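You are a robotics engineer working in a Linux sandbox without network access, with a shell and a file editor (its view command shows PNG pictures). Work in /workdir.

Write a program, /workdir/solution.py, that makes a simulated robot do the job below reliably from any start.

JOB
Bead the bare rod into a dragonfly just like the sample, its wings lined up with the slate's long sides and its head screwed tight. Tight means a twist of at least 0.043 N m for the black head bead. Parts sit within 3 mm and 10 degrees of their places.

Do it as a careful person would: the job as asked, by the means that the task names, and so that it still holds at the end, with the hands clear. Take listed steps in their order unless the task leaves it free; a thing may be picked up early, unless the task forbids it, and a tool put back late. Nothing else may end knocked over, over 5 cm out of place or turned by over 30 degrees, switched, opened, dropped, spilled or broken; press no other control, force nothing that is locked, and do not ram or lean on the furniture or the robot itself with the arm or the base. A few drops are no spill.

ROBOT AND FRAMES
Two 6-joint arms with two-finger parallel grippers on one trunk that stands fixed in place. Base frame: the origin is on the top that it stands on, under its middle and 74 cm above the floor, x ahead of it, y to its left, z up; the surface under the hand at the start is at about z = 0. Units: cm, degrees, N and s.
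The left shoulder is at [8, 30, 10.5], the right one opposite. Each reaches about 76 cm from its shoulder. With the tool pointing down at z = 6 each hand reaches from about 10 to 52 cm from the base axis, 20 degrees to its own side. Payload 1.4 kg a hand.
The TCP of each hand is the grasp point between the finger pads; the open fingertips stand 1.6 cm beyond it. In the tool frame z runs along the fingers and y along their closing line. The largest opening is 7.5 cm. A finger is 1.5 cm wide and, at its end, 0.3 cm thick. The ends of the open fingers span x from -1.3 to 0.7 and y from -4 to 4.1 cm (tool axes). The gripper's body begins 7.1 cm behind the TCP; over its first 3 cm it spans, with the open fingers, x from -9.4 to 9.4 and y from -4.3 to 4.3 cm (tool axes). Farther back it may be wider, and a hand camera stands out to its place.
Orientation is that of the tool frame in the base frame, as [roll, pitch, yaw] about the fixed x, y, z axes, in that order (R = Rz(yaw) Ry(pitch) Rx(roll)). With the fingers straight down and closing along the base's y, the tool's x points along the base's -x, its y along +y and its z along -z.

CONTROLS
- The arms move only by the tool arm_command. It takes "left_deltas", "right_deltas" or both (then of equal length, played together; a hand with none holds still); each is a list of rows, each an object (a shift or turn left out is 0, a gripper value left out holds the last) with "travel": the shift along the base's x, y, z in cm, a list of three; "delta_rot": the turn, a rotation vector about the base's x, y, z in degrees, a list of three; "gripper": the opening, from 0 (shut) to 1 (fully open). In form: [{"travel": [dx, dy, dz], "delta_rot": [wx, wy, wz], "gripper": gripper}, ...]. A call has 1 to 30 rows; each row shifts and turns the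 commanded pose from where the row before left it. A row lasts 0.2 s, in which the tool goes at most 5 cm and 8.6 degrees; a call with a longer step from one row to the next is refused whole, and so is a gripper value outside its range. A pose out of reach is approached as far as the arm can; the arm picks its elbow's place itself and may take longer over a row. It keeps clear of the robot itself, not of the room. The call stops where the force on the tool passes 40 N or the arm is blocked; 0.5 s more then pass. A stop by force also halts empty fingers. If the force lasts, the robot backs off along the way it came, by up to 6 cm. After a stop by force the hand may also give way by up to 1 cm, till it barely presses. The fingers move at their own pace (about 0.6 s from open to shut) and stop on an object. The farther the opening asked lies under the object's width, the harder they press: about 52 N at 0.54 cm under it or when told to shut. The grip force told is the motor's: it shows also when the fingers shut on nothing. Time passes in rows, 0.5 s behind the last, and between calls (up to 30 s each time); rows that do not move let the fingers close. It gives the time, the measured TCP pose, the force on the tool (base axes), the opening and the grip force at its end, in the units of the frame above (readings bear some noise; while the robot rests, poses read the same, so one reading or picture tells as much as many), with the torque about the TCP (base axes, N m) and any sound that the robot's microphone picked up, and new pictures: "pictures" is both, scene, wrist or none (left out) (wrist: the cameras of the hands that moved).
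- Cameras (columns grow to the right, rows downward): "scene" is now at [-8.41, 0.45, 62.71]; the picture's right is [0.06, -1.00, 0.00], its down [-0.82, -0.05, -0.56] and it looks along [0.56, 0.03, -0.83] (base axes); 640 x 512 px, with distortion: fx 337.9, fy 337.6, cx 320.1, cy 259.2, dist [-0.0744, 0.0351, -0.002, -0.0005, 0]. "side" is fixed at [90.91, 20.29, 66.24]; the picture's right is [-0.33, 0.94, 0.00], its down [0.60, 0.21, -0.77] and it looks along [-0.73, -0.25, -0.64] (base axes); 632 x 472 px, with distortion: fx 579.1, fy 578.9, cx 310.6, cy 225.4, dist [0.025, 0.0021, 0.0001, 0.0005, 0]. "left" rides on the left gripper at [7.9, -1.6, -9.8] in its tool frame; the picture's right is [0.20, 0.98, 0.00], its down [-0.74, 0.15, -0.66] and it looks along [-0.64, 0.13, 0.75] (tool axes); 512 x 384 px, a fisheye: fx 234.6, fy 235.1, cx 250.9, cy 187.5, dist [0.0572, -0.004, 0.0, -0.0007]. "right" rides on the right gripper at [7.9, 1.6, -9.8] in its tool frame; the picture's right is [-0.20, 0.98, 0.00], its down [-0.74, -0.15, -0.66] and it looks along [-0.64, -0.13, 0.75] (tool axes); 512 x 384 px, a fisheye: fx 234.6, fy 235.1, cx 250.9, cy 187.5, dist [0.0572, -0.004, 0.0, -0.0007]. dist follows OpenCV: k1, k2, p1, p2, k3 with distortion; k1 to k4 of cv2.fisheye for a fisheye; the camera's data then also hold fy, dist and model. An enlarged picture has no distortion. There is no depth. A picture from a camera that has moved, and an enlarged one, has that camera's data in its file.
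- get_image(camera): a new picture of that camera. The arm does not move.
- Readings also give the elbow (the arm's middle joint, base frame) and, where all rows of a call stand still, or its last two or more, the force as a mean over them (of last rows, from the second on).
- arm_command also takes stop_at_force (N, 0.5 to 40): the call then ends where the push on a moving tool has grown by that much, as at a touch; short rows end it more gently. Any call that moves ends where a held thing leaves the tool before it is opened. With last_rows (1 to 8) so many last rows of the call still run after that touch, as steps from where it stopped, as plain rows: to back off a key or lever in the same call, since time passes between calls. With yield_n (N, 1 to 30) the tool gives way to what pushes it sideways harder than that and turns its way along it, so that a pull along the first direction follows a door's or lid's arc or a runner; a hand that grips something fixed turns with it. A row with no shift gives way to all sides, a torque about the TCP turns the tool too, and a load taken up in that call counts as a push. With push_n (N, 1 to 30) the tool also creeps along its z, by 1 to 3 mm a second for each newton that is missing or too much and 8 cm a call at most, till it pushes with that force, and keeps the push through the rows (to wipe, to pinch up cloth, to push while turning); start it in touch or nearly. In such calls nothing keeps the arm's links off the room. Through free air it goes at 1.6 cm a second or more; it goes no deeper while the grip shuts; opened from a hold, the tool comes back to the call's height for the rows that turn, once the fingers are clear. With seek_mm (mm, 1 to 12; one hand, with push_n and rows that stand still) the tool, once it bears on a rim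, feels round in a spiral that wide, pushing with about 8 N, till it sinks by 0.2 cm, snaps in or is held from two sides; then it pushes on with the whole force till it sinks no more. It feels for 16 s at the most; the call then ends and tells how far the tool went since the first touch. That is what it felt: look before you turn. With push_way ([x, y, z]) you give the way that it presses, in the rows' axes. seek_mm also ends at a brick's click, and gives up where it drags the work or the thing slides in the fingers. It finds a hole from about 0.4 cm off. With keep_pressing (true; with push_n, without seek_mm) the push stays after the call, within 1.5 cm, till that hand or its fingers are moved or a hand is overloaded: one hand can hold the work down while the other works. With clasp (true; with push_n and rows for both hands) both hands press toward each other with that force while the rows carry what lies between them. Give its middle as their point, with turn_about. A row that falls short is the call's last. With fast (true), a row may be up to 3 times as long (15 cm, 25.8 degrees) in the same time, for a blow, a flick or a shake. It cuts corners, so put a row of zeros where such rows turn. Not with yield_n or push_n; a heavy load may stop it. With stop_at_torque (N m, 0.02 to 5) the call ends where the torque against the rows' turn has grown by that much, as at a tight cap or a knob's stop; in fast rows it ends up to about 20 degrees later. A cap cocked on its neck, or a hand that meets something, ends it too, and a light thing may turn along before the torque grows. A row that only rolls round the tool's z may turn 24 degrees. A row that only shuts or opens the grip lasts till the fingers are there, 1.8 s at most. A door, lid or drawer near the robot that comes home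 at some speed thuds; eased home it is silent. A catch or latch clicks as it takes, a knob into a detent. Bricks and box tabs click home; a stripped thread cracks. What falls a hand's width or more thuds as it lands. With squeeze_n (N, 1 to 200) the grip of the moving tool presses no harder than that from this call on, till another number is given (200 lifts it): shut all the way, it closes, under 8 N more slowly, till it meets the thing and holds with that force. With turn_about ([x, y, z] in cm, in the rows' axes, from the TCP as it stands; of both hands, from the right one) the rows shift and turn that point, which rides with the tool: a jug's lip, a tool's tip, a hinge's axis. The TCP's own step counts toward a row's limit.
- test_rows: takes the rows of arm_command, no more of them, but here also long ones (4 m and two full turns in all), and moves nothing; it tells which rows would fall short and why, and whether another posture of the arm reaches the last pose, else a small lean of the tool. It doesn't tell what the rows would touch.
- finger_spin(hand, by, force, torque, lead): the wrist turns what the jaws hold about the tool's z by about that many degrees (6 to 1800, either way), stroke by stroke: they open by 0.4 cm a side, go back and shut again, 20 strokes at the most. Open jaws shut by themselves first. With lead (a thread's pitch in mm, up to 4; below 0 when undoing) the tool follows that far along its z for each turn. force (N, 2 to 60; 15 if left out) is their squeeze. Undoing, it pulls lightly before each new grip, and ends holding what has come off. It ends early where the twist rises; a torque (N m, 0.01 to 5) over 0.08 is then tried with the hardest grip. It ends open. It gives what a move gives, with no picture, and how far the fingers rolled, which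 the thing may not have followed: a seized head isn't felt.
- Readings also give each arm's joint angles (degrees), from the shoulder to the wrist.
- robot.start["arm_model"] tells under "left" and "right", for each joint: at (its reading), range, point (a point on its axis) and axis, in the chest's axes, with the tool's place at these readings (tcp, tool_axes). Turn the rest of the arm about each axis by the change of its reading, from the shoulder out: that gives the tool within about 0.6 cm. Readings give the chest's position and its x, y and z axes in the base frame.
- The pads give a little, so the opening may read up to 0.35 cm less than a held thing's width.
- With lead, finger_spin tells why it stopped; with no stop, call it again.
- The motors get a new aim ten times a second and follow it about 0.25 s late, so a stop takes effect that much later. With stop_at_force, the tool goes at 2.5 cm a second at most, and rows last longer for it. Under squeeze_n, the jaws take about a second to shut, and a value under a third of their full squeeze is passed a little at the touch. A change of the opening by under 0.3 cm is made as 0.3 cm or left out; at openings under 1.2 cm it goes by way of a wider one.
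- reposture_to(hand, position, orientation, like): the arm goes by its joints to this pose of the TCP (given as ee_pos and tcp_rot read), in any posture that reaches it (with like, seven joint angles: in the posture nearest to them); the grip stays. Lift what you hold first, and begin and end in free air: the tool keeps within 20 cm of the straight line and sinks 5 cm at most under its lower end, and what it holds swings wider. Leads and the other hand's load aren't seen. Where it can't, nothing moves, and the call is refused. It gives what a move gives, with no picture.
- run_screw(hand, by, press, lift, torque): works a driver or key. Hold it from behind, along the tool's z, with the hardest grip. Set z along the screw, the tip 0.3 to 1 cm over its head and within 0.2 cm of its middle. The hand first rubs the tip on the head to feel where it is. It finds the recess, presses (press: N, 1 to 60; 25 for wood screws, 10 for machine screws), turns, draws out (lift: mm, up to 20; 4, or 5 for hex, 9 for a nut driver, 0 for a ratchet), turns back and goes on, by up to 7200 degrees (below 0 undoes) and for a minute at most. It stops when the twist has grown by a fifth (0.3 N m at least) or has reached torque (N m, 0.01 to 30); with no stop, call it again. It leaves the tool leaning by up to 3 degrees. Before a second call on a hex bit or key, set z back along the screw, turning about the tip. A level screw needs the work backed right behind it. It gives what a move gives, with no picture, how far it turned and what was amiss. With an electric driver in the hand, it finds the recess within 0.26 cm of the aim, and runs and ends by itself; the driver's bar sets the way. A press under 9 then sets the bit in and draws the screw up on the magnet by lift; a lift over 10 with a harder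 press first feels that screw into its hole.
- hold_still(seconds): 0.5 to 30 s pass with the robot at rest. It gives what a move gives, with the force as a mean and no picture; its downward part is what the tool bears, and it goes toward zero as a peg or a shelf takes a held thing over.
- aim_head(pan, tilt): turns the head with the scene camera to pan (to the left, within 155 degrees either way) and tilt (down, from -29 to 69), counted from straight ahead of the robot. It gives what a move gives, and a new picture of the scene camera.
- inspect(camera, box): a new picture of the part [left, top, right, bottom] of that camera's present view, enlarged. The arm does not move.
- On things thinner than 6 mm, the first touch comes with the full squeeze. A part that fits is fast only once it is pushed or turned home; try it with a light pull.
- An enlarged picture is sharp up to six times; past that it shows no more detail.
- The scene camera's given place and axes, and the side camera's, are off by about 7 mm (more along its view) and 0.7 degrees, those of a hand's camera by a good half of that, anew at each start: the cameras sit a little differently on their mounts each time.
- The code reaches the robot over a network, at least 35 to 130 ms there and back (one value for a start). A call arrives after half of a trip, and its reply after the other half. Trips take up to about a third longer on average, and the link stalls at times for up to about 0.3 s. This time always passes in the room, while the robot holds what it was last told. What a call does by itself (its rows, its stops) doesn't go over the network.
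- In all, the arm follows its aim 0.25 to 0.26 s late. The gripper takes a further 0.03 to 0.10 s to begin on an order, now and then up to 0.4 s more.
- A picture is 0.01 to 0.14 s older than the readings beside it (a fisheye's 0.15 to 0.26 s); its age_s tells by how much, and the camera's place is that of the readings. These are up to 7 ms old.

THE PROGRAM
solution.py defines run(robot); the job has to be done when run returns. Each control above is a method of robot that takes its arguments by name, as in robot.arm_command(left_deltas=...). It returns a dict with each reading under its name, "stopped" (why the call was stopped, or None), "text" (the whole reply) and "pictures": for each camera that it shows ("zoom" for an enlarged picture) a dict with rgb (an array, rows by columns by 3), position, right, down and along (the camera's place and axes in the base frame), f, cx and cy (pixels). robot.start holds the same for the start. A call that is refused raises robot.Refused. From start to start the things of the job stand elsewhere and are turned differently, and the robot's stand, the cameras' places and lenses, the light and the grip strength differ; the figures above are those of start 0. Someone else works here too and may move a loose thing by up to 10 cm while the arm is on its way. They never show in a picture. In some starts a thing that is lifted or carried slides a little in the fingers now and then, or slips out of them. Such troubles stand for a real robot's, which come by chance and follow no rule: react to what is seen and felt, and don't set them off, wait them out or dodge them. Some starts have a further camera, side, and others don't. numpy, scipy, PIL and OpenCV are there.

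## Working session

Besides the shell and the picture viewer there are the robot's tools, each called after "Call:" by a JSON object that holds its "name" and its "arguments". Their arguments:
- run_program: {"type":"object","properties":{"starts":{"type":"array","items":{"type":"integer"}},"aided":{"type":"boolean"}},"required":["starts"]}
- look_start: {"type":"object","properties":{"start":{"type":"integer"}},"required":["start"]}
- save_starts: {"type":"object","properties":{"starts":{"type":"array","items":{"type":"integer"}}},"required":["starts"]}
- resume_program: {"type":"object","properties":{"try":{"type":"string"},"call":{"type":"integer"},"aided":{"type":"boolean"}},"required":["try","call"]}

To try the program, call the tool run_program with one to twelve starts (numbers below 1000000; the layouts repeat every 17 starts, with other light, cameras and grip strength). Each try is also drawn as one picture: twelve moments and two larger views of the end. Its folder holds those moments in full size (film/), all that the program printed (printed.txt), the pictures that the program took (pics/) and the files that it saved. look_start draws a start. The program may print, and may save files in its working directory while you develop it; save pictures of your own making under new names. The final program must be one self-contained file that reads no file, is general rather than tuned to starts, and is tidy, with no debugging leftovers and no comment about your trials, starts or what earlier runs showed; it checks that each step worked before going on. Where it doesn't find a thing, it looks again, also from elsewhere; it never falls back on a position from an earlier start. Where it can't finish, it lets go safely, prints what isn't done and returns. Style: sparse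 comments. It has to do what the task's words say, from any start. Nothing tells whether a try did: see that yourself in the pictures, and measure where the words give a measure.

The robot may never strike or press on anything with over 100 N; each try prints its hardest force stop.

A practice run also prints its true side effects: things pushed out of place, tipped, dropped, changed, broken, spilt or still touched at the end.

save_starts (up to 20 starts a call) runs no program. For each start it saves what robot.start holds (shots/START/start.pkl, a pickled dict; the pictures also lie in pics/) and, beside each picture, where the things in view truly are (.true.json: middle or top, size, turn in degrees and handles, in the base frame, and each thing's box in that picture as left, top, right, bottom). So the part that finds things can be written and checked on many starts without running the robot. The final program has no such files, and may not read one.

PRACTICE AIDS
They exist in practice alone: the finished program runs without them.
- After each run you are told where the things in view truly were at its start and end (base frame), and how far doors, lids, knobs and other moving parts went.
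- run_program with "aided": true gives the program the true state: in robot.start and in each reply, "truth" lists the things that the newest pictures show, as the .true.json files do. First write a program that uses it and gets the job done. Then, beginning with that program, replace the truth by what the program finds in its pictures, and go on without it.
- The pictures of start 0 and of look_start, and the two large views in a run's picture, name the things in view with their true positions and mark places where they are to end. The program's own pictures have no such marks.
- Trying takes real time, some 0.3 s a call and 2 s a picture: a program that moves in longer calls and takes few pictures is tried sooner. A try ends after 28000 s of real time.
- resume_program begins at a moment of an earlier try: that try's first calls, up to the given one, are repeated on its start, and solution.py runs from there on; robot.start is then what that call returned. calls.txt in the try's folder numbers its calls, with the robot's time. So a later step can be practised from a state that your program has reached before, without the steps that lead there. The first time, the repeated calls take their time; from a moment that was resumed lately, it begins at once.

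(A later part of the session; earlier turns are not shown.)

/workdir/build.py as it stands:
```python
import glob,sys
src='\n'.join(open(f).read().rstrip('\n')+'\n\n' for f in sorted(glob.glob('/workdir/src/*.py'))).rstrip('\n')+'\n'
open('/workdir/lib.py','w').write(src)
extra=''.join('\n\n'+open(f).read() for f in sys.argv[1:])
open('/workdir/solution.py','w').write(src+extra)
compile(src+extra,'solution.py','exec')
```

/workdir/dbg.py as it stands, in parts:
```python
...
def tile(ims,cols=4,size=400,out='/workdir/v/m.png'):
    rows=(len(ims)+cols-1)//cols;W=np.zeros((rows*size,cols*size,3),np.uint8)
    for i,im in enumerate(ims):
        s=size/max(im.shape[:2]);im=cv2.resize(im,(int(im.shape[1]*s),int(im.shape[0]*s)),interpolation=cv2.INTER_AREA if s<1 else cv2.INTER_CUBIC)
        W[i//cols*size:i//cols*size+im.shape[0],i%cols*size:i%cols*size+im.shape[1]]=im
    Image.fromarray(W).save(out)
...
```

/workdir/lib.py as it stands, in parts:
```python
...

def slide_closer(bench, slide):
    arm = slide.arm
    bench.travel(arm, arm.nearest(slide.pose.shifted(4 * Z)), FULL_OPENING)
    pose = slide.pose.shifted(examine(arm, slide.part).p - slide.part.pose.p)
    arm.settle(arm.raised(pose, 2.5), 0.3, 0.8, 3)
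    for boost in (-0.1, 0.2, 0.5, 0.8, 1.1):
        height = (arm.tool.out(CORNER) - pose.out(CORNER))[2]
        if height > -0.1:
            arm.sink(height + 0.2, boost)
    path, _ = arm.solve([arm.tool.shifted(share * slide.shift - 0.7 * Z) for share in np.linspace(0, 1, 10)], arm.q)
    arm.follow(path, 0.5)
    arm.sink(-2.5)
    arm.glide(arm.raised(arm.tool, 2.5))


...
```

```bash
cd /workdir; for s in 2 19 36; do echo == $s; grep -e press -e examine -e 'sink.*slide_cl' -e 'slide_closer  D' runs/031_start$s/log.txt | sed 's/gold \[27[^|]*|//; s/gold \[48[^|]*|//; s/z\[[^]]*\]//g; s/examine.*->/ex/; s/ r7. slide_closer//; s/^[0-9]*#[0-9]* sink . /s/; s/TRUE  gold//; s/ y-1.*//; s/slide_closer  //; s/-> None.*/\n/' | tr -s ' ' | awk '{printf "%s ",$0} /^$/{print ""}' | cut -c1-420; done; grep -e sink -e examine -e STOP runs/031_start33/log.txt | tail -4 | cut -c1-420; tail -4 runs/031_start33/moves.txt; rm -f v/m.png; python - <<'E'
import glob,dbg,numpy as np
from PIL import Image
ims=[]
for s in (2,19,36):ims+=[np.array(Image.open(f)) for f in sorted(glob.glob(f'runs/031_start{s}/dbg/*_000.jpg'))[::2]]
dbg.tile(ims,5,300)
E
```

```text
== 2
43#31 ex [72.17 4.26 1.1 ]x-0 [71.3, 4.5, 0.5] s2.59 b-0.10 got 2.60 54#35 press [72.31 4.3 1.38] [1.3 1. 0.8] 7.5 [71.4, 4.5, 0.6] 62#38 press [71.82 -8.13 0.75] [2.9 2.3 0.8] 7.5 [71.4, 4.5, 0.6] s-2.50 b0.00 got -1.73 65#40 D(73.8 r [72.65 3.82 5.17]x109 [ -0.47 -13.49 0. ])   
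96#58 ex [72.25 4.47 1.14]x0 [71.4, 4.5, 0.6] s3.15 b-0.10 got 3.17 102#61 press [72.44 4.4 1.41] [ 0.6 -0.4 1.6] 7.5 [71.5, 4.6, 0.5] 110#64 press [71.17 -8.23 0.77] [2.1 0.4 0.1] 7.5 [71.5, 4.6, 0.5] s-2.50 b0.00 got -1.89 114#66 D(73.2 r [72.76 3.88 5.22]x109 [ -1.41 -13.43 0. ])   
140#83 ex [72.29 4.43 1.14]x0 [71.5, 4.6, 0.5] s3.17 b-0.10 got 3.19 147#86 press [72.48 4.29 1.42] [-2.1 -1.2 0.6] 7.5 [71.5, 4.6, 0.5] 155#89 press [71.18 -8.35 0.76] [2.9 2. 0.1] 7.5 [71.5, 4.6, 0.5] s-2.50 b0.00 got -2.07 158#91 D(73.3 r [72.83 3.89 5.2 ]x109 [ -1.41 -13.43 0. ])   
184#108 ex [72.44 4.51 1.13]x-0 [71.5, 4.6, 0.5] s3.27 b-0.10 got 3.25 191#111 press [72.45 4.47 1.43] [-1.4 0.1 1.4] 7.5 [71.6, 4.6, 0.5] 199#114 press [71.14 -8.25 0.77] [2.7 0.8 0. ] 7.5 [71.7, 4.7, 0.5] s-2.50 b0.00 got -2.20 202#116 D(73.5 r [73. 3.91 5.16]x109 [ -1.41 -13.43 0. ])   
228#133 ex [72.52 4.54 1.16]x-0 [71.7, 4.7, 0.5] s6.35 b-0.10 got 4.76 s1.59 b0.20 got 1.07 s0.52 b0.50 got -3.52 s4.04 b0.80 got 3.23 249#141 D(73.8 r [73.11 3.96 5.15]x109 [ -1.41 -13.43 0. ]) !! the right arm was held up: stopped in row 3 (right hand): the force on the tool passed its limit at 40 N (the readings are from after the stop); the commanded pose is now the measured one 
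== 19
42#30 ex [72.14 4.55 1.45]x-0 [71.3, 4.5, 0.5] s2.85 b-0.10 got 2.91 49#33 press [72.27 4.5 1.67] [-1. 0.2 1.1] 7.47 [71.4, 4.6, 0.6] 57#36 press [71.98 -8.16 1.06] [0.1 0.3 0.3] 7.47 [71.4, 4.6, 0.6] s-2.50 b0.00 got -1.18 61#38 D(74.9 r [72.38 5.85 5.31]x-50 [ -0.47 -13.49 0. ])   
94#57 ex [71.71 4.57 1.2 ]x-0 [71.4, 4.6, 0.6] s1.97 b-0.10 got 2.04 100#60 press [71.64 4.44 1.45] [3.3 0.8 1.1] 7.51 [71.5, 3.9, 0.5] 109#63 press [71.28 -8.84 0.36] [ 5.5 0.3 -0.1] 7.51 [71.6, 3.9, 0.5] s-2.50 b0.00 got -2.24 112#65 D(74.8 r [72.62 5.24 5.28]x102 [ -0.47 -13.49 0. ])   
139#82 ex [71.76 4.58 1.3 ]x0 [71.6, 3.9, 0.5] s2.13 b-0.10 got 1.96 s0.17 b0.20 got 0.37 147#86 press [71.68 4.49 1.43] [4. 0.7 0.3] 7.51 [71.6, 3.9, 0.5] 156#89 press [71.25 -8.71 0.41] [ 1.8 0.5 -0.4] 7.51 [71.5, 3.5, 0.5] s-2.50 b0.00 got -2.07 159#91 D(74.8 r [72.64 5.26 5.31]x102 [ -0.47 -13.49 0. ])   
186#108 ex [71.71 4.2 1.15]x-0 [71.5, 3.5, 0.5] s2.59 b-0.10 got 2.65 193#111 press [71.8 4.25 1.41] [-4.6 -3. 0.6] 7.51 [71.5, 3.5, 0.5] 201#114 press [71.44 -9.11 0.36] [ 3.3 0.2 -0.8] 7.51 [71.6, 3.5, 0.5] s-2.50 b0.00 got -1.78 204#116 D(74.4 r [72.6 4.86 5.27]x102 [ -0.47 -13.49 0. ])   
230#133 ex [71.78 4.2 1.17]x-0 [71.6, 3.5, 0.5] s2.25 b-0.10 got 2.28 236#136 press [71.83 4.1 1.45] [-1.8 -0.3 0.2] 7.51 [71.6, 3.5, 0.5] 244#139 press [71.51 -9.17 0.35] [ 3. 0.1 -0.8] 7.51 [71.6, 3.5, 0.5] s-2.50 b0.00 got -2.13 248#141 D(74.6 r [72.69 4.87 5.26]x102 [ -0.47 -13.49 0. ])   
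272#158 ex [71.2 3.67 0.51]x-0 [71.6, 3.5, 0.5] 
== 36
44#30 ex [71.76 4.85 1.38]x0 [71.3, 4.5, 0.5] s3.14 b-0.10 got 3.27 51#33 press [71.76 5.02 1.54] [-1.9 0.4 0.1] 7.5 [71.4, 4.5, 0.6] 60#36 press [71.33 -7.52 0.92] [-0.1 0.9 -0.2] 7.5 [71.4, 4.6, 0.5] s-2.50 b0.00 got -2.06 63#38 D(74.4 r [72.39 5.19 5.35]x110 [ -0.47 -13.49 0. ])   
94#56 ex [72.4 4.57 1.53]x1 [71.4, 4.6, 0.5] s3.19 b-0.10 got 0.56 s2.63 b0.20 got 0.58 s2.05 b0.50 got 0.38 s1.68 b0.80 got 0.37 s1.30 b1.10 got 0.49 116#65 press [72.53 4.62 2.59] [-1.7 -2. -0.5] 7.5 [71.4, 4.6, 0.5] 124#68 press [72.17 -8.55 2.86] [2.2 1.3 0.2] 7.5 [71.4, 4.6, 0.5] s-2.50 b0.00 got -3.54 128#70 D(74.6 r [72.58 5.09 5.36]x-50 [ -0.47 -13.49 0. ])   
158#88 ex [72.37 4.53 1.52]x-1 [71.4, 4.6, 0.5] s3.08 b-0.10 got 2.84 s0.25 b0.20 got 0.21 167#92 press [72.33 4.68 1.85] [1.3 1. 1. ] 7.5 [71.4, 4.6, 0.5] 175#95 press [72.06 -8.21 1.17] [4.5 1.5 0.2] 7.5 [71.3, -3.0, 0.5] s-2.50 b0.00 got -2.43 179#97 D(74.6 r [72.59 5.1 5.36]x-50 [ -0.47 -13.49 0. ])   
207#115 ex [71.61 -2.54 1.26]x1 [71.3, -3.0, 0.5] s3.26 b-0.10 got 3.37 214#118 press [71.83 -2.53 1.42] [-7.8 -1.7 -0.1] 7.5 [71.3, -2.9, 0.6] 222#121 press [ 70.87 -15.65 1.21] [1.2 1.1 0.3] 7.5 [69.7, -15.0, 0.5] s-2.50 b0.00 got -1.54 r67 slide_closer 226#123 D(70.7 r [72.15 -2.11 5.36]x121 [ -1.41 -13.43 0. ])   
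248#140 ex [ 69.93 -14.93 0.89]x0 [69.7, -15.0, 0.5] 
62#38 sink r -2.50 b0.00 got -2.26 r71 slide_closer
87#56 examine L gold[65.92  2.53  1.59]z[0. 0. 1.]x0s1.17 -> [65.69  2.88  1.64]z[0.02 0.02 1.  ]x0 TRUE gold [48.3, 9.1, 1.5] y18.0 t0 | gold [65.9, 2.8, 1.5] y-33.0 t0
92#59 sink l 2.42 b-0.15 got 2.04 r65 sink_to
94#60 STOP stopped in row 3 (left hand): the force on the tool passed its limit at 40 N (the readings are from after the stop); the [([25.7, 65.9, 0.0, 31.5, 38.5, 94.3, 6.1], [29.52, 18.72, 21.28], [-7.6, 3.3, -1.2]), ([-12.0, -49.7, 0.0, 114.6, 66.9, 89.8, -1.3], [-11.69, -26.19, 27.6], [0.0, -0.3, 0.1])] [[26.0, 67.0, 31.0, 39.0, 94.0, 6.0], [26.0, 67.0, 31.0, 39.0, 94.0, 6.0], [26.0, 67.0, 31.0, 39.0, 94.0, 6.0],
87#54 l _p/follow/_play q [26.  62.4 31.2 40.8 95.3  6.6] q-aim [ 0.1  1.  -1.3  0.2  0.5  0.6] c [64.62  3.01  4.64] w 3.5 f [-7.  3. -2.] dm [-0.04 -0.03  0.  ]
90#57 l _p/follow/_play q [25.7 64.8 29.2 39.  94.4  6. ] q-aim [ 0.2 -0.3 -0.7  0.8  0.   0. ] c [65.85  2.31  3.78] w 3.5 f [-6.  4. -2.] dm [ 0.02 -0.    0.02]
92#59 l _sink/sink/_play q [25.7 65.7 30.7 38.9 94.4  6.1] q-aim [ 0.  -1.3  1.5 -0.1  0.   0.1] c [65.3   2.53  1.74] w 3.5 f [-7.  2. -0.] dm [-0.01 -0.03 -0.03]
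94#60 l _sink/sink/_play q [25.7 65.9 31.5 38.5 94.3  6.1] q-aim [0. 0. 0. 0. 0. 0.] c [65.13  2.57  1.16] w 3.5 f [-8.  3. -1.] dm [-0.03 -0.02  0.05]
```

View /workdir/v/m.png

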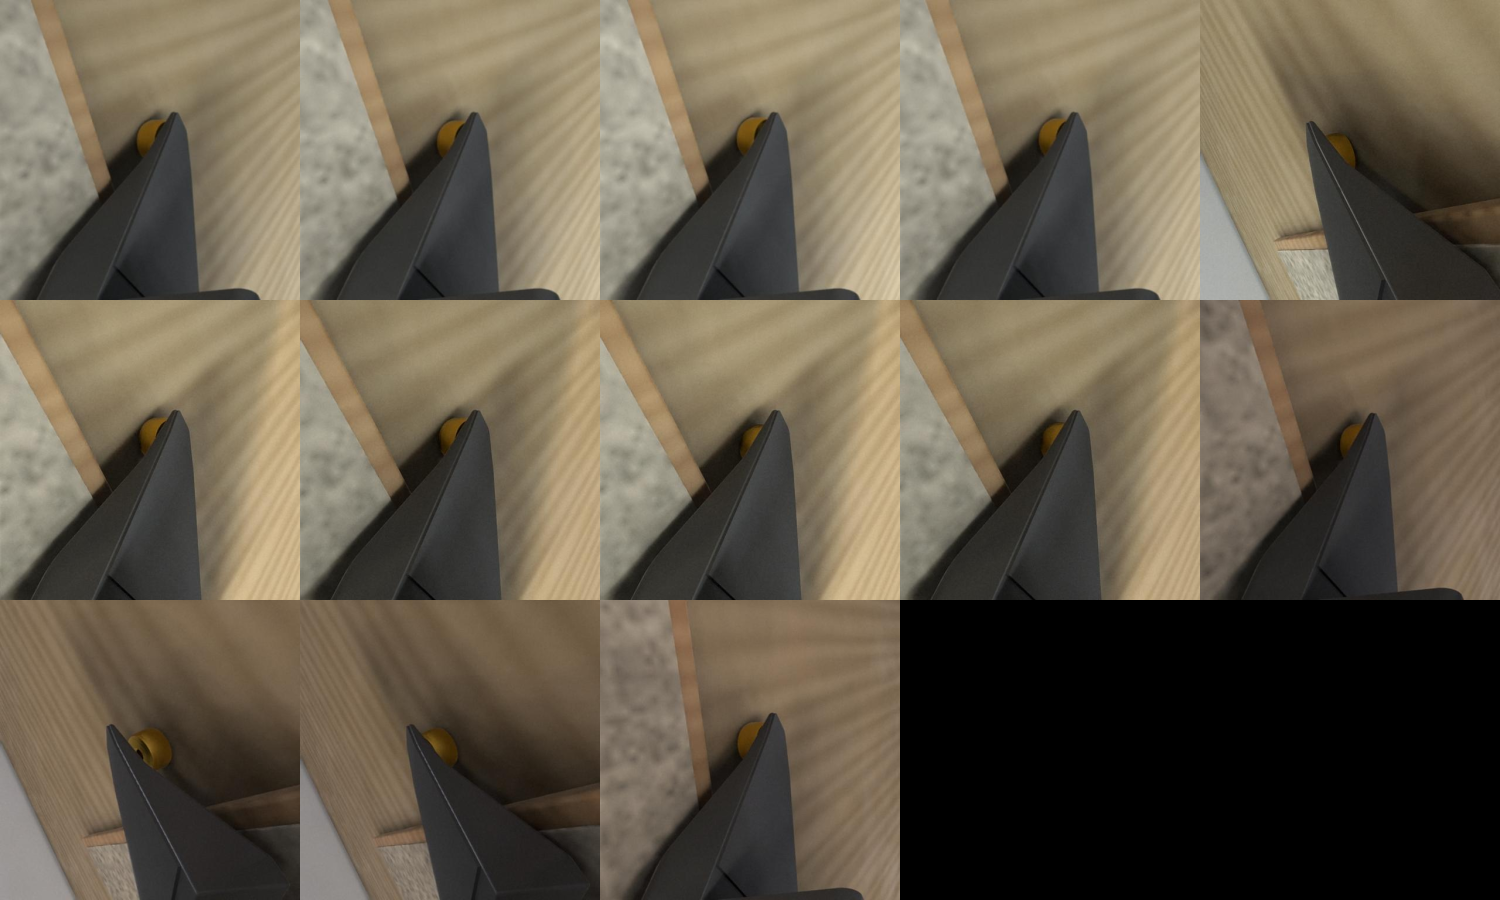

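```bash
cd /workdir && python build.py && wc -l src/*.py solution.py && cat src/g_slide.py && cat src/j_run.py
```

```text
   143 src/a_geom.py
   414 src/b_vision.py
   254 src/c_arm.py
   204 src/d_survey.py
   105 src/e_room.py
   134 src/f_bench.py
   256 src/g_grasp.py
    90 src/g_slide.py
   191 src/h_thread.py
   195 src/i_finish.py
   121 src/j_run.py
  2126 solution.py
  4233 total
# ---------------------------------------------------------------- sliding far parts into reach


@dataclass
class Slide:
    cost: float
    arm: Arm
    part: Part
    pose: Pose
    shift: np.ndarray


def is_far(bench, part):
    if min(arm.distance_of(part.pose.p) for arm in bench.arms) < 66.5:
        return False
    grasp = choose_grasp(bench, part)
    return not grasp or grasp.cost > 7 or abs(grasp.pose.R[2, 1]) > 0.1


def remoteness(bench, places):
    """How far each place is from the nearest arm that has no stand in its way."""
    distances = []
    for arm in bench.arms:
        line = np.linspace(arm.chain.base, places + 6 * Z, 30)
        distances.append(arm.distance_of(places) + np.maximum(0, 7 - distance_to(bench.stands(), line).min(0)))
    return np.min(distances, 0)


def touches(arm, part):
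    """How the lower finger of the rolled hand can move the part: the tool's pose, the way, the run-up and a cost."""
    floor = lowest_point(part)
    for azimuth in arm.bearing_of(part.pose.p) + np.arange(-44, 45, 4):
        for side in (1, -1):
            for R in (attitude(azimuth, tilt, side * roll) for tilt in (52, 58, 64) for roll in (65, 78, 90)):
                way, edge = heading(bearing(R[:, 0])), CORNER + [0, -side * FULL_OPENING / 2, -1.3]
                pose = Pose(part.pose.p - (part.shape.radius + 1.2) * way - R @ edge, R)
                yield pose.shifted(Z * (floor - lowest_finger(pose, FULL_OPENING))), way, 1.2, abs(R[2, 0])
            R, back = attitude(azimuth, 68, side * 90), [-0.3, -side * (FULL_OPENING / 2 + 0.6), 0.6]
            for way in range(80, 281, 4):
                yield Pose(part.pose.p + Z * (part.pose.p[2] - floor) - R @ back, R), heading(way), 0, 4


def plan_slides(bench, arm, part):
    poses, ways, run_ups, extras = map(np.array, zip(*touches(arm, part)))
    things, slides, worst, alive = bench.things(part), [], np.zeros(len(poses)), np.arange(len(poses))
    least = min(distance_to(things, part.pose.p), off_edge(bench.board, part.pose.p), part.shape.radius + 1.2) - 0.2
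    for length in np.arange(0, 14, 1.5):
        q, ok = arm.solve([poses[k].shifted(length * ways[k]) for k in alive])
        places = part.pose.p + np.maximum(0, length - run_ups[alive, None]) * ways[alive]
        middles, radii = body(arm, q, FULL_OPENING)
        room, slack = clearance(arm, q, FULL_OPENING, things), np.maximum(arm.slack(q), 1)
        ok &= np.all(distance_to(bench.floors(), middles) - radii > np.where(radii > 1.2, 0.9, -0.15), 1) & (room > 1.8)
        ok &= (np.minimum(distance_to(things, places), off_edge(bench.board, places)) > least) & (slack > 4)
        worst[alive] = np.maximum(worst[alive], 2 * np.maximum(0, 3 - room) + 20 / slack)
        costs = np.maximum(63, remoteness(bench, places)) + length / 20 + (worst + extras)[alive]
        alive = alive[ok]
        slides += [Slide(cost, arm, part, poses[k], length * ways[k]) for cost, k in zip(costs[ok], alive) if length > 2]
        if not len(alive):
            break
    return slides


def choose_slide(bench, part):
    return min((slide for arm in bench.arms for slide in plan_slides(bench, arm, part)), key=lambda s: s.cost, default=None)


def slide_closer(bench, slide):
    arm = slide.arm
    bench.travel(arm, arm.nearest(slide.pose.shifted(4 * Z)), FULL_OPENING)
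    pose = slide.pose.shifted(examine(arm, slide.part).p - slide.part.pose.p)
    arm.settle(arm.raised(pose, 2.5), 0.3, 0.8, 3)
    for boost in (-0.1, 0.2, 0.5, 0.8, 1.1):
        height = (arm.tool.out(CORNER) - pose.out(CORNER))[2]
        if height > -0.1:
            arm.sink(height + 0.2, boost)
    path, _ = arm.solve([arm.tool.shifted(share * slide.shift - 0.7 * Z) for share in np.linspace(0, 1, 10)], arm.q)
    arm.follow(path, 0.5)
    arm.sink(-2.5)
    arm.glide(arm.raised(arm.tool, 2.5))


def gather(bench):
    """Slides the parts closer that are too far off for the jaws."""
    for _ in range(5):
        far = [part for part in bench.parts if part.shape in bench.order[bench.done:] and is_far(bench, part)]
        slide = next(filter(None, (choose_slide(bench, part) for part in far)), None)
        if not slide:
            return
        slide_closer(bench, slide)
        bench.survey()
# ---------------------------------------------------------------- the job


def get_acquainted(bench):
    """Each hand learns its errors from the bare stand, and has its say on what the sample is made of."""
    for arm in bench.arms:
        watch(bench, arm)
        slate, score = locate(arm.look(bench.stand.p, 2.5), SLATE, bench.stand, 4, 2, 5)
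        if score > 0.2:
            arm.learn(slate, bench.stand, (4 * X, 4 * Y, -4 * X, -4 * Y), 0.5)
        if not find_tip(bench, arm):
            raise Setback('the rod is not where it was')
        view = arm.look(bench.sample.p + Z * ROD_LENGTH / 2, 2)
        bench.readings.append(read_stack(view, Pose(locate(view, SLATE, bench.sample, 2, 1, 3)[0].p, bench.sample.R)))
    votes = [(sum(fit for other, fit in bench.readings if other == order), order) for order, _ in bench.readings]
    vote, order = max(votes, key=lambda vote: vote[0])
    if vote < 0.3:
        raise Setback('the sample could not be read')
    bench.order = order


def fetch(bench, shape):
    """Picks such a part up, and gives the arm that holds it."""
    if not any(part.shape is shape for part in bench.parts):
        bench.search_by_hand(shape)
    for _ in range(4):
        parts = sorted((part for part in bench.parts if part.shape is shape), key=lambda part: -part.score)
        grasps = [choose_grasp(bench, part) for part in parts[:bench.order[bench.done:].count(shape)]]
        if not any(grasps):
            raise Setback(f'no hand can reach the {full_name(shape)}')
        grasp = max(filter(None, grasps), key=lambda g: g.cost)
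        if pick(bench, grasp):
            return grasp.arm
    raise Setback(f'the lie of the {full_name(shape)} is not clear')


def add_part(bench):
    shape = bench.order[bench.done]
    for _ in range(5):
        arm = next((arm for arm in bench.arms if arm.load), None) or fetch(bench, shape)
        choice = handling_cost(arm, shape, arm.load.pose.R, bench.stand, 5) < 7 and choose_yaw(bench, arm)
        if choice:
            break
        set_down(bench, arm)
    else:
        raise Setback(f'the {full_name(shape)} could not be stood up')
    bench.tried = bench.done
    thread(bench, arm, *choice)
    if shape is HEAD:
        start_thread(bench, arm)
    let_go(arm)
    if not is_threaded(bench, bench.other(arm)):
        raise Setback(f'the {full_name(shape)} did not go on the rod')
    bench.done += 1


def free_hands(bench, keep_wings=False):
    """Takes the hands off the work and has them put down what they hold. Wings topple easily, so they may be kept."""
    for arm in bench.arms if bench.stand else ():
        if arm.width < 0.6:
            arm.load = None
        if clearance(arm, arm.q, arm.width, bench.floors() + bench.stands(), arm.load)[0] < 1.5:
            arm.back_off()
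    for arm in bench.arms:
        if arm.load:
            look_at_load(arm)
            bench.tried = None
            if not (keep_wings and arm.load.shape.blades):
                set_down(bench, arm)


def work(bench):
    free_hands(bench, keep_wings=bench.whim < 1.2)
    bench.survey()
    if not bench.order:
        get_acquainted(bench)
    elif bench.tried == bench.done and is_threaded(bench, bench.arms[0]):
        bench.done += 1
    if not any(arm.load for arm in bench.arms):
        gather(bench)
    while bench.done < len(bench.order):
        if bench.done and bench.order[bench.done - 1].blades and not any(arm.load for arm in bench.arms):
            line_up_wings(bench)
        add_part(bench)
        bench.whim = 0
    if not bench.tight:
        screw_tight(bench)
    line_up_wings(bench)


def left_undone(bench):
    if not bench.order:
        return 'nothing is threaded'
    if bench.done < len(bench.order):
        return 'the rod lacks the ' + ', '.join(map(full_name, bench.order[bench.done:]))
    return 'the wings are not lined up' if bench.tight else 'the head is not screwed tight'


def succeeds(bench, step):
    try:
        step(bench)
    except Exception as trouble:  # a refused call or a fit that goes astray calls for a fresh look as well
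        print(f'Setback: {trouble}.')
        return False
    return True


def run(robot):
    bench, failures = Bench(robot), []
    for arm in bench.arms:
        arm.calibrate()
    while len(failures) < 16 and failures.count(bench.done) < 5:
        bench.whim = 0.5 * failures.count(bench.done)
        if succeeds(bench, work):
            print('The dragonfly is finished.')
            return
        failures.append(bench.done)
    for _ in range(3):
        if succeeds(bench, free_hands) and succeeds(bench, Bench.park_both):
            break
    print(f'Not done: {left_undone(bench)}.')
```

```bash
cd /workdir && cat src/g_grasp.py
```

```text
# ---------------------------------------------------------------- picking parts up and setting them down

GRIP_POINT = np.array([0.25, 0, 1.28])
TILTS = (-32, -22, -10, 0, 12, 22, 28, 35, 40, 44, 47, 50)
SQUEEZE = 12


@dataclass
class Grasp:
    cost: float
    arm: Arm
    part: Part
    pose: Pose
    opening: float
    hover: np.ndarray


def aimed(place, azimuth, tilt, point=GRIP_POINT):
    """The tool's pose that has its point at that place."""
    R = attitude(azimuth, tilt)
    return Pose(place - R @ point, R)


def hover_over(arm, pose):
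    outward = np.interp(arm.distance_of(pose.p), [22, 40], [1.5, -1.5])
    return pose.shifted(3.5 * Z + outward * heading(arm.bearing_of(pose.p)))


def lowest_point(part):
    return min(part.pose.out(solid.points)[:, 2].min() for solid in (part.shape, *part.shape.blades))


def lowest_finger(pose, opening):
    balls = finger_balls(opening)
    return np.min(pose.out(balls[:, :3])[:, 2] - balls[:, 3])


def way_up(shape, R):
    """A part's axes in the tool's frame; a plain bead may as well count as upside down."""
    if shape is HEAD or shape.blades or R[:, 2] @ attitude(0, 10)[2] > 0:
        return R
    return R * [1, -1, -1]


def handling_cost(arm, shape, R, slate, grace=0):
    """How awkward a part is that has these axes in the tool's frame. Under 6 it can be threaded as it is."""
    x, y, z = up = way_up(shape, R)[:, 2]
    tilt, askew = np.degrees(np.arctan2(-x, -z)), np.degrees(np.arcsin(min(1, abs(y))))
    least = np.interp(arm.distance_of(slate.p), [40, 49, 58], [27, 37, 49])  # what the wrist needs over the rod
    if askew < 10 + grace and least - grace < tilt < 58 + grace:
        swing = abs(wrap(bearing(slate.R[:, 0]) - arm.bearing_of(slate.p), 180)) if shape.blades else 0
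        return ((tilt - max(38, least + 5)) / 13) ** 2 + min(2.5, (swing / 35) ** 2)
    return 7 + min(angle(up, attitude(0, t)[2]) for t in (-30, -10, 10, 30, 48)) / 8


def plan_grasps(bench, arm, part, attitudes):
    shape, axis, plans = part.shape, part.pose.R[:, 2], []
    bottom = part.pose.out(shape.points)[:, 2].min()
    for R in attitudes:
        askew, slope = abs(angle(R[:, 1], axis) - 90), abs(angle(R[:, 1], Z) - 90)
        askew = min(askew, 90 - askew if shape.height > shape.radius else 90)
        if askew > slope + 21 or (shape.blades and abs(R[:, 1] @ part.pose.R[:, 0]) > 0.2):
            continue
        cost = slope / 4 + askew / 5 + (wrap(bearing(-R[:, 0] + R[:, 2]) - arm.bearing_of(part.pose.p)) / 50) ** 2
        cost += handling_cost(arm, shape, R.T @ part.pose.R, bench.stand) + 6 * max(0, R[2, 0] + 0.4)
        cost += (arm.bearing_of(part.pose.p) / 60) ** 2 + 12 * bool(shape.blades) * abs(R[:, 1] @ part.pose.R[:, 0])
        for spare, extra in ((1.7, 0), (0.8, 1.5)) if slope < 5 else ((1.0, 0),):
            pose, opening = Pose(part.pose.p - R @ GRIP_POINT, R), 2 * shape.radius + spare
            rise = bottom + (0.28 if slope < 5 else 0.05) - lowest_finger(pose, opening)
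            plans.append((cost + extra, pose.shifted(Z * max(0, rise)), opening))
    if not plans:
        return []
    costs, poses, openings = map(np.array, zip(*plans))
    q, ok = arm.solve([*poses, *(hover_over(arm, pose) for pose in poses)])
    q, floors, things, grasps = q.reshape(2, -1, 6), bench.floors(), bench.things(part), []
    for opening in set(openings[ok.reshape(2, -1).all(0)]):
        chosen = np.flatnonzero(ok.reshape(2, -1).all(0) & (openings == opening))
        middles, radii = body(arm, q[:, chosen].reshape(-1, 6), opening)
        to_floor, to_things = ((distance_to(some, middles) - radii).reshape(2, len(chosen), -1).min(0) for some in (floors, things))
        lever = norm(middles[0] - poses[chosen[0]].out(CORNER), axis=1)
        spare = np.minimum(to_things / np.interp(lever, [1, 20], [0.25, 1.3]),
                           np.where((lever < 4) & (to_floor > -0.05), 9, to_floor / 0.7)).min(1)
        total = costs[chosen] + 4 * np.maximum(0, 2 - spare) ** 2 + 0.1 * np.maximum(0, 8 - arm.slack(q[0, chosen])) ** 2
        grasps += [Grasp(cost, arm, part, poses[k], opening, q[1, k]) for cost, k, s in zip(total, chosen, spare) if s > -0.3]
    return grasps


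def choose_grasp(bench, part):
    """The easiest grasp; one with the jaws aslant only where no level one reaches."""
    line = bearing(part.pose.R[:, 0 if part.shape.blades else 2])
    grasps = []
    for arm in bench.arms:
        ways = [way for way in line + np.arange(0, 360, 10) if abs(wrap(way - arm.bearing_of(part.pose.p))) < 110]
        grasps += plan_grasps(bench, arm, part, [attitude(way, tilt) for way in ways for tilt in TILTS])
    for arm in bench.arms:
        if 60 < arm.distance_of(part.pose.p) < 78 and all(grasp.cost > 9 for grasp in grasps):
            rolled = [attitude(arm.bearing_of(part.pose.p) + swing, tilt, side * roll) for swing in range(-30, 31, 10)
                      for tilt in range(47, 70, 3) for roll in range(10, 61, 10) for side in (1, -1)]
            grasps += plan_grasps(bench, arm, part, rolled)
    return min(grasps, key=lambda grasp: grasp.cost + bench.whim * bench.rng.normal(), default=None)


def examine(arm, part):
    """The part's pose as the hovering hand sees it."""
    shape = part.shape
    view = arm.look(part.pose.p, 3)
    pose, score = locate(view, shape, part.pose, 3, 1.2, 5)
    if score > 0.15:
        close = arm.look(pose.p)
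        if shape.blades:
            pose, score = locate(close, shape, Pose(pose.p, part.pose.R), 0.5, 1, 5)
            pose, _ = wing_direction(view, shape, pose, np.arange(-40, 41.))
        else:
            fits = {rival: identify(close, rival, Pose(pose.p, part.pose.R), 0.5, 0.7, 5) for rival in rivals(shape)}
            pose, score = fits[shape]
            score *= score > max(fit[1] for fit in fits.values()) - 0.1
    if score < 0.3:
        raise Setback(f'the {full_name(shape)} is not where it was')
    return pose


def close_in(arm, shape, thing, wanted):
    """Brings the jaws round a thing, to the tool pose wanted about its middle. Gives its pose as last seen."""
    def look():
        view = arm.look(thing.p)
        hidden = arm.cover(arm.tool.into(thing.p), view.pose.p)
        if shape.colour == 'pale':
            seen, score = locate_pale_hub(view, shape, first, hidden)
        else:
            seen, score = locate(view, shape, thing, 0.8, 0.3, 3, hidden)
        place = seen.p if score > 0.25 else thing.p
        return Pose(place, thing.R), arm.tool.out(CORNER) - wanted.out(CORNER) - place

    first = thing
    height = np.interp(arm.distance_of(thing.p), [55, 65], [0.9, 1.5])  # a stretched arm is less steady
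    for attempt in range(8):
        goal = arm.raised(wanted.shifted(thing.p), height)
        if norm(goal.p - arm.tool.p) > 1.3:
            arm.glide(goal.shifted(0.3 * Z))
        arm.settle(goal, 0.22 * height, height - 0.55, 2)
        thing, miss = look()
        if norm(miss - miss[2] * arm.rise()) < 0.27 + 0.03 * attempt:
            arm.sink_to(wanted.shifted(thing.p).out(CORNER)[2])
            thing, miss = look()
            if norm((miss @ arm.tool.R) * [1, 0.5, 1]) < 0.36 + 0.04 * attempt:
                return thing
            arm.sink(-height)
    raise Setback(f'the fingers could not be brought round the {full_name(shape)}')


def pick(bench, grasp):
    """Takes the part. False where a close look shows it lying otherwise than thought."""
    arm, part, shape = grasp.arm, grasp.part, grasp.part.shape
    bench.travel(arm, grasp.hover, grasp.opening)
    thing = examine(arm, part)
    if not (shape is HEAD or shape.blades) and thing.R[:, 2] @ part.pose.R[:, 2] < 0:
        thing = Pose(thing.p, thing.R * [1, -1, -1])
    if max(angle(thing.R.T, part.pose.R.T)[[0, 2] if shape.blades else [2]]) > 20:
        part.pose = at_rest(Pose(part.pose.p, thing.R))
        if not shape.blades:
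            part.pose = part.pose.shifted(Z * (floor_under(bench.board, part.pose.p) - lowest_point(part)))
        return False
    if part.surveyed and not shape.blades and shape is not HEAD and max(angle(part.pose.R[:, 2], Z), angle(thing.R[:, 2], Z)) < 9:
        local = arm.tool.inverse() @ thing
        arm.learn(thing, part.pose)
        thing = arm.tool @ local
    thing, wanted = at_rest(thing), grasp.pose.shifted(-part.pose.p)
    if shape.blades:
        wanted = wanted.turned(turn(Z * wrap(bearing(thing.R[:, 0]) - bearing(part.pose.R[:, 0]))), 0 * Z)
    thing = close_in(arm, shape, thing, wanted)
    held = arm.tool.inverse() @ thing
    arm.grip(0, SQUEEZE)
    bench.parts.remove(part)
    arm.load = Part(shape, Pose(held.p * [1, 0, 1], way_up(shape, held.R)))
    above = hover_over(arm, arm.tool)
    arm.glide(arm.raised(arm.tool, 1.5) if arm.distance_of(thing.p) > 58 else arm.tool.shifted(1.5 * Z), 0.7)
    arm.glide(above)
    look_at_load(arm)
    return True


def look_at_load(arm):
    """Checks that the part is still held, and whether it has slid or turned."""
    shape = arm.load.shape
    if arm.width < 0.6:
        arm.load = None
        raise Setback(f'the fingers have lost the {full_name(shape)}')
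    guess = arm.tool @ arm.load.pose
    view = arm.look(guess.p, 4.5 if shape.blades else 6)
    hidden = arm.cover(arm.load.pose.p, view.pose.p)
    if shape.blades:
        starts = [guess @ Pose(0 * Z, turn(Z * yaw)) for yaw in np.arange(-24, 25, 1.5)]
        fits = [refine(view, shape.whole, start, start, 0.05, 2, hidden, 0.12) for start in starts]
        seen, score = max(fits, key=lambda fit: fit[1] - abs(arm.tool.into(fit[0].p)[1]) / 2)
        seen = guess @ Pose(0 * Z, turn(Z * bearing(guess.R.T @ seen.R[:, 0])))
    else:
        seen, score = locate(view, shape, guess, 0.8, 0.2, 6, hidden)
        seen.R = seen.R if angle(seen.R[:, 2], guess.R[:, 2]) > 12 else guess.R
    if score > 0.25:
        held = arm.tool.inverse() @ seen
        arm.load.pose = Pose(np.clip(held.p, [-9, -0.1, -9], [9, 0.1, 9]), held.R)


def free_spots(bench, arm, shape):
    spots = np.dstack(np.meshgrid(np.arange(14, 60, 2.), np.arange(-30, 31, 2.), 0)).reshape(-1, 3)
    spots[:, 2] = floor_under(bench.board, spots)
    room = np.minimum(distance_to(bench.things(), spots + Z), off_edge(bench.board, spots))
    wanted = 7 if shape.blades else 4.5
    cost = 3 * np.maximum(0, wanted - room) + np.abs(arm.distance_of(spots) - 33) / 5 + np.abs(spots[:, 1]) / 15
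    return spots[np.argsort(cost + bench.rng.random(len(cost)))[:8]]


def set_down(bench, arm):
    """Puts the load on a free spot near by, as upright as the hand can turn it."""
    load, plans = arm.load, []
    for rank, spot in enumerate(free_spots(bench, arm, load.shape)):
        for swing in range(-90, 91, 30):
            for tilt in TILTS:
                R = attitude(arm.bearing_of(spot) + swing, tilt)
                pose = Pose(spot - R @ load.pose.p, R)
                low = min(lowest_point(Part(load.shape, pose @ load.pose)), lowest_finger(pose, arm.width))
                cost = angle(R @ load.pose.R[:, 2], Z) / 4 + (swing / 50) ** 2 + rank / 5
                plans.append((cost, pose.shifted(Z * (spot[2] - low))))
    costs, poses = zip(*plans)
    q, ok = arm.solve([*poses, *(pose.shifted(3 * Z) for pose in poses)])
    ok &= (clearance(arm, q, 4, bench.things(), load) > 1.5) & (clearance(arm, q, 4, bench.floors()) > -0.01)
    costs = np.where(ok.reshape(2, -1).all(0), costs, np.inf)
    best = costs.argmin()
    if not np.isfinite(costs[best]):
        raise Setback(f'there is no free spot for the {full_name(load.shape)}')
    bench.travel(arm, q[len(poses) + best])
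    look_at_load(arm)
    arm.glide(poses[best].shifted(0.7 * Z), 0.8)
    touch_down(arm, 2.5)
    arm.sink(-0.1)
    pose = poses[best] @ load.pose
    if angle(pose.R[:, 2], Z) < 35:
        pose = pose.turned(turn_between(pose.R[:, 2], Z), pose.p)
    bench.parts.append(Part(load.shape, at_rest(pose), surveyed=False))
    let_go(arm)


def touch_down(arm, depth):
    """Lowers the hand by the shoulder, in small steps, until something bears it."""
    top, boost = arm.tool.p[2], 0
    while top - arm.tool.p[2] < depth and boost < 0.5:
        before = arm.tool.p[2]
        arm.sink(0.4, boost)
        boost += 0.3 * (before - arm.tool.p[2] < 0.15)
    return boost > 0.5


def let_go(arm):
    arm.load = None
    arm.grip(arm.width + 1.6, SQUEEZE)
    arm.glide(arm.tool.shifted(3.5 * Z))
```

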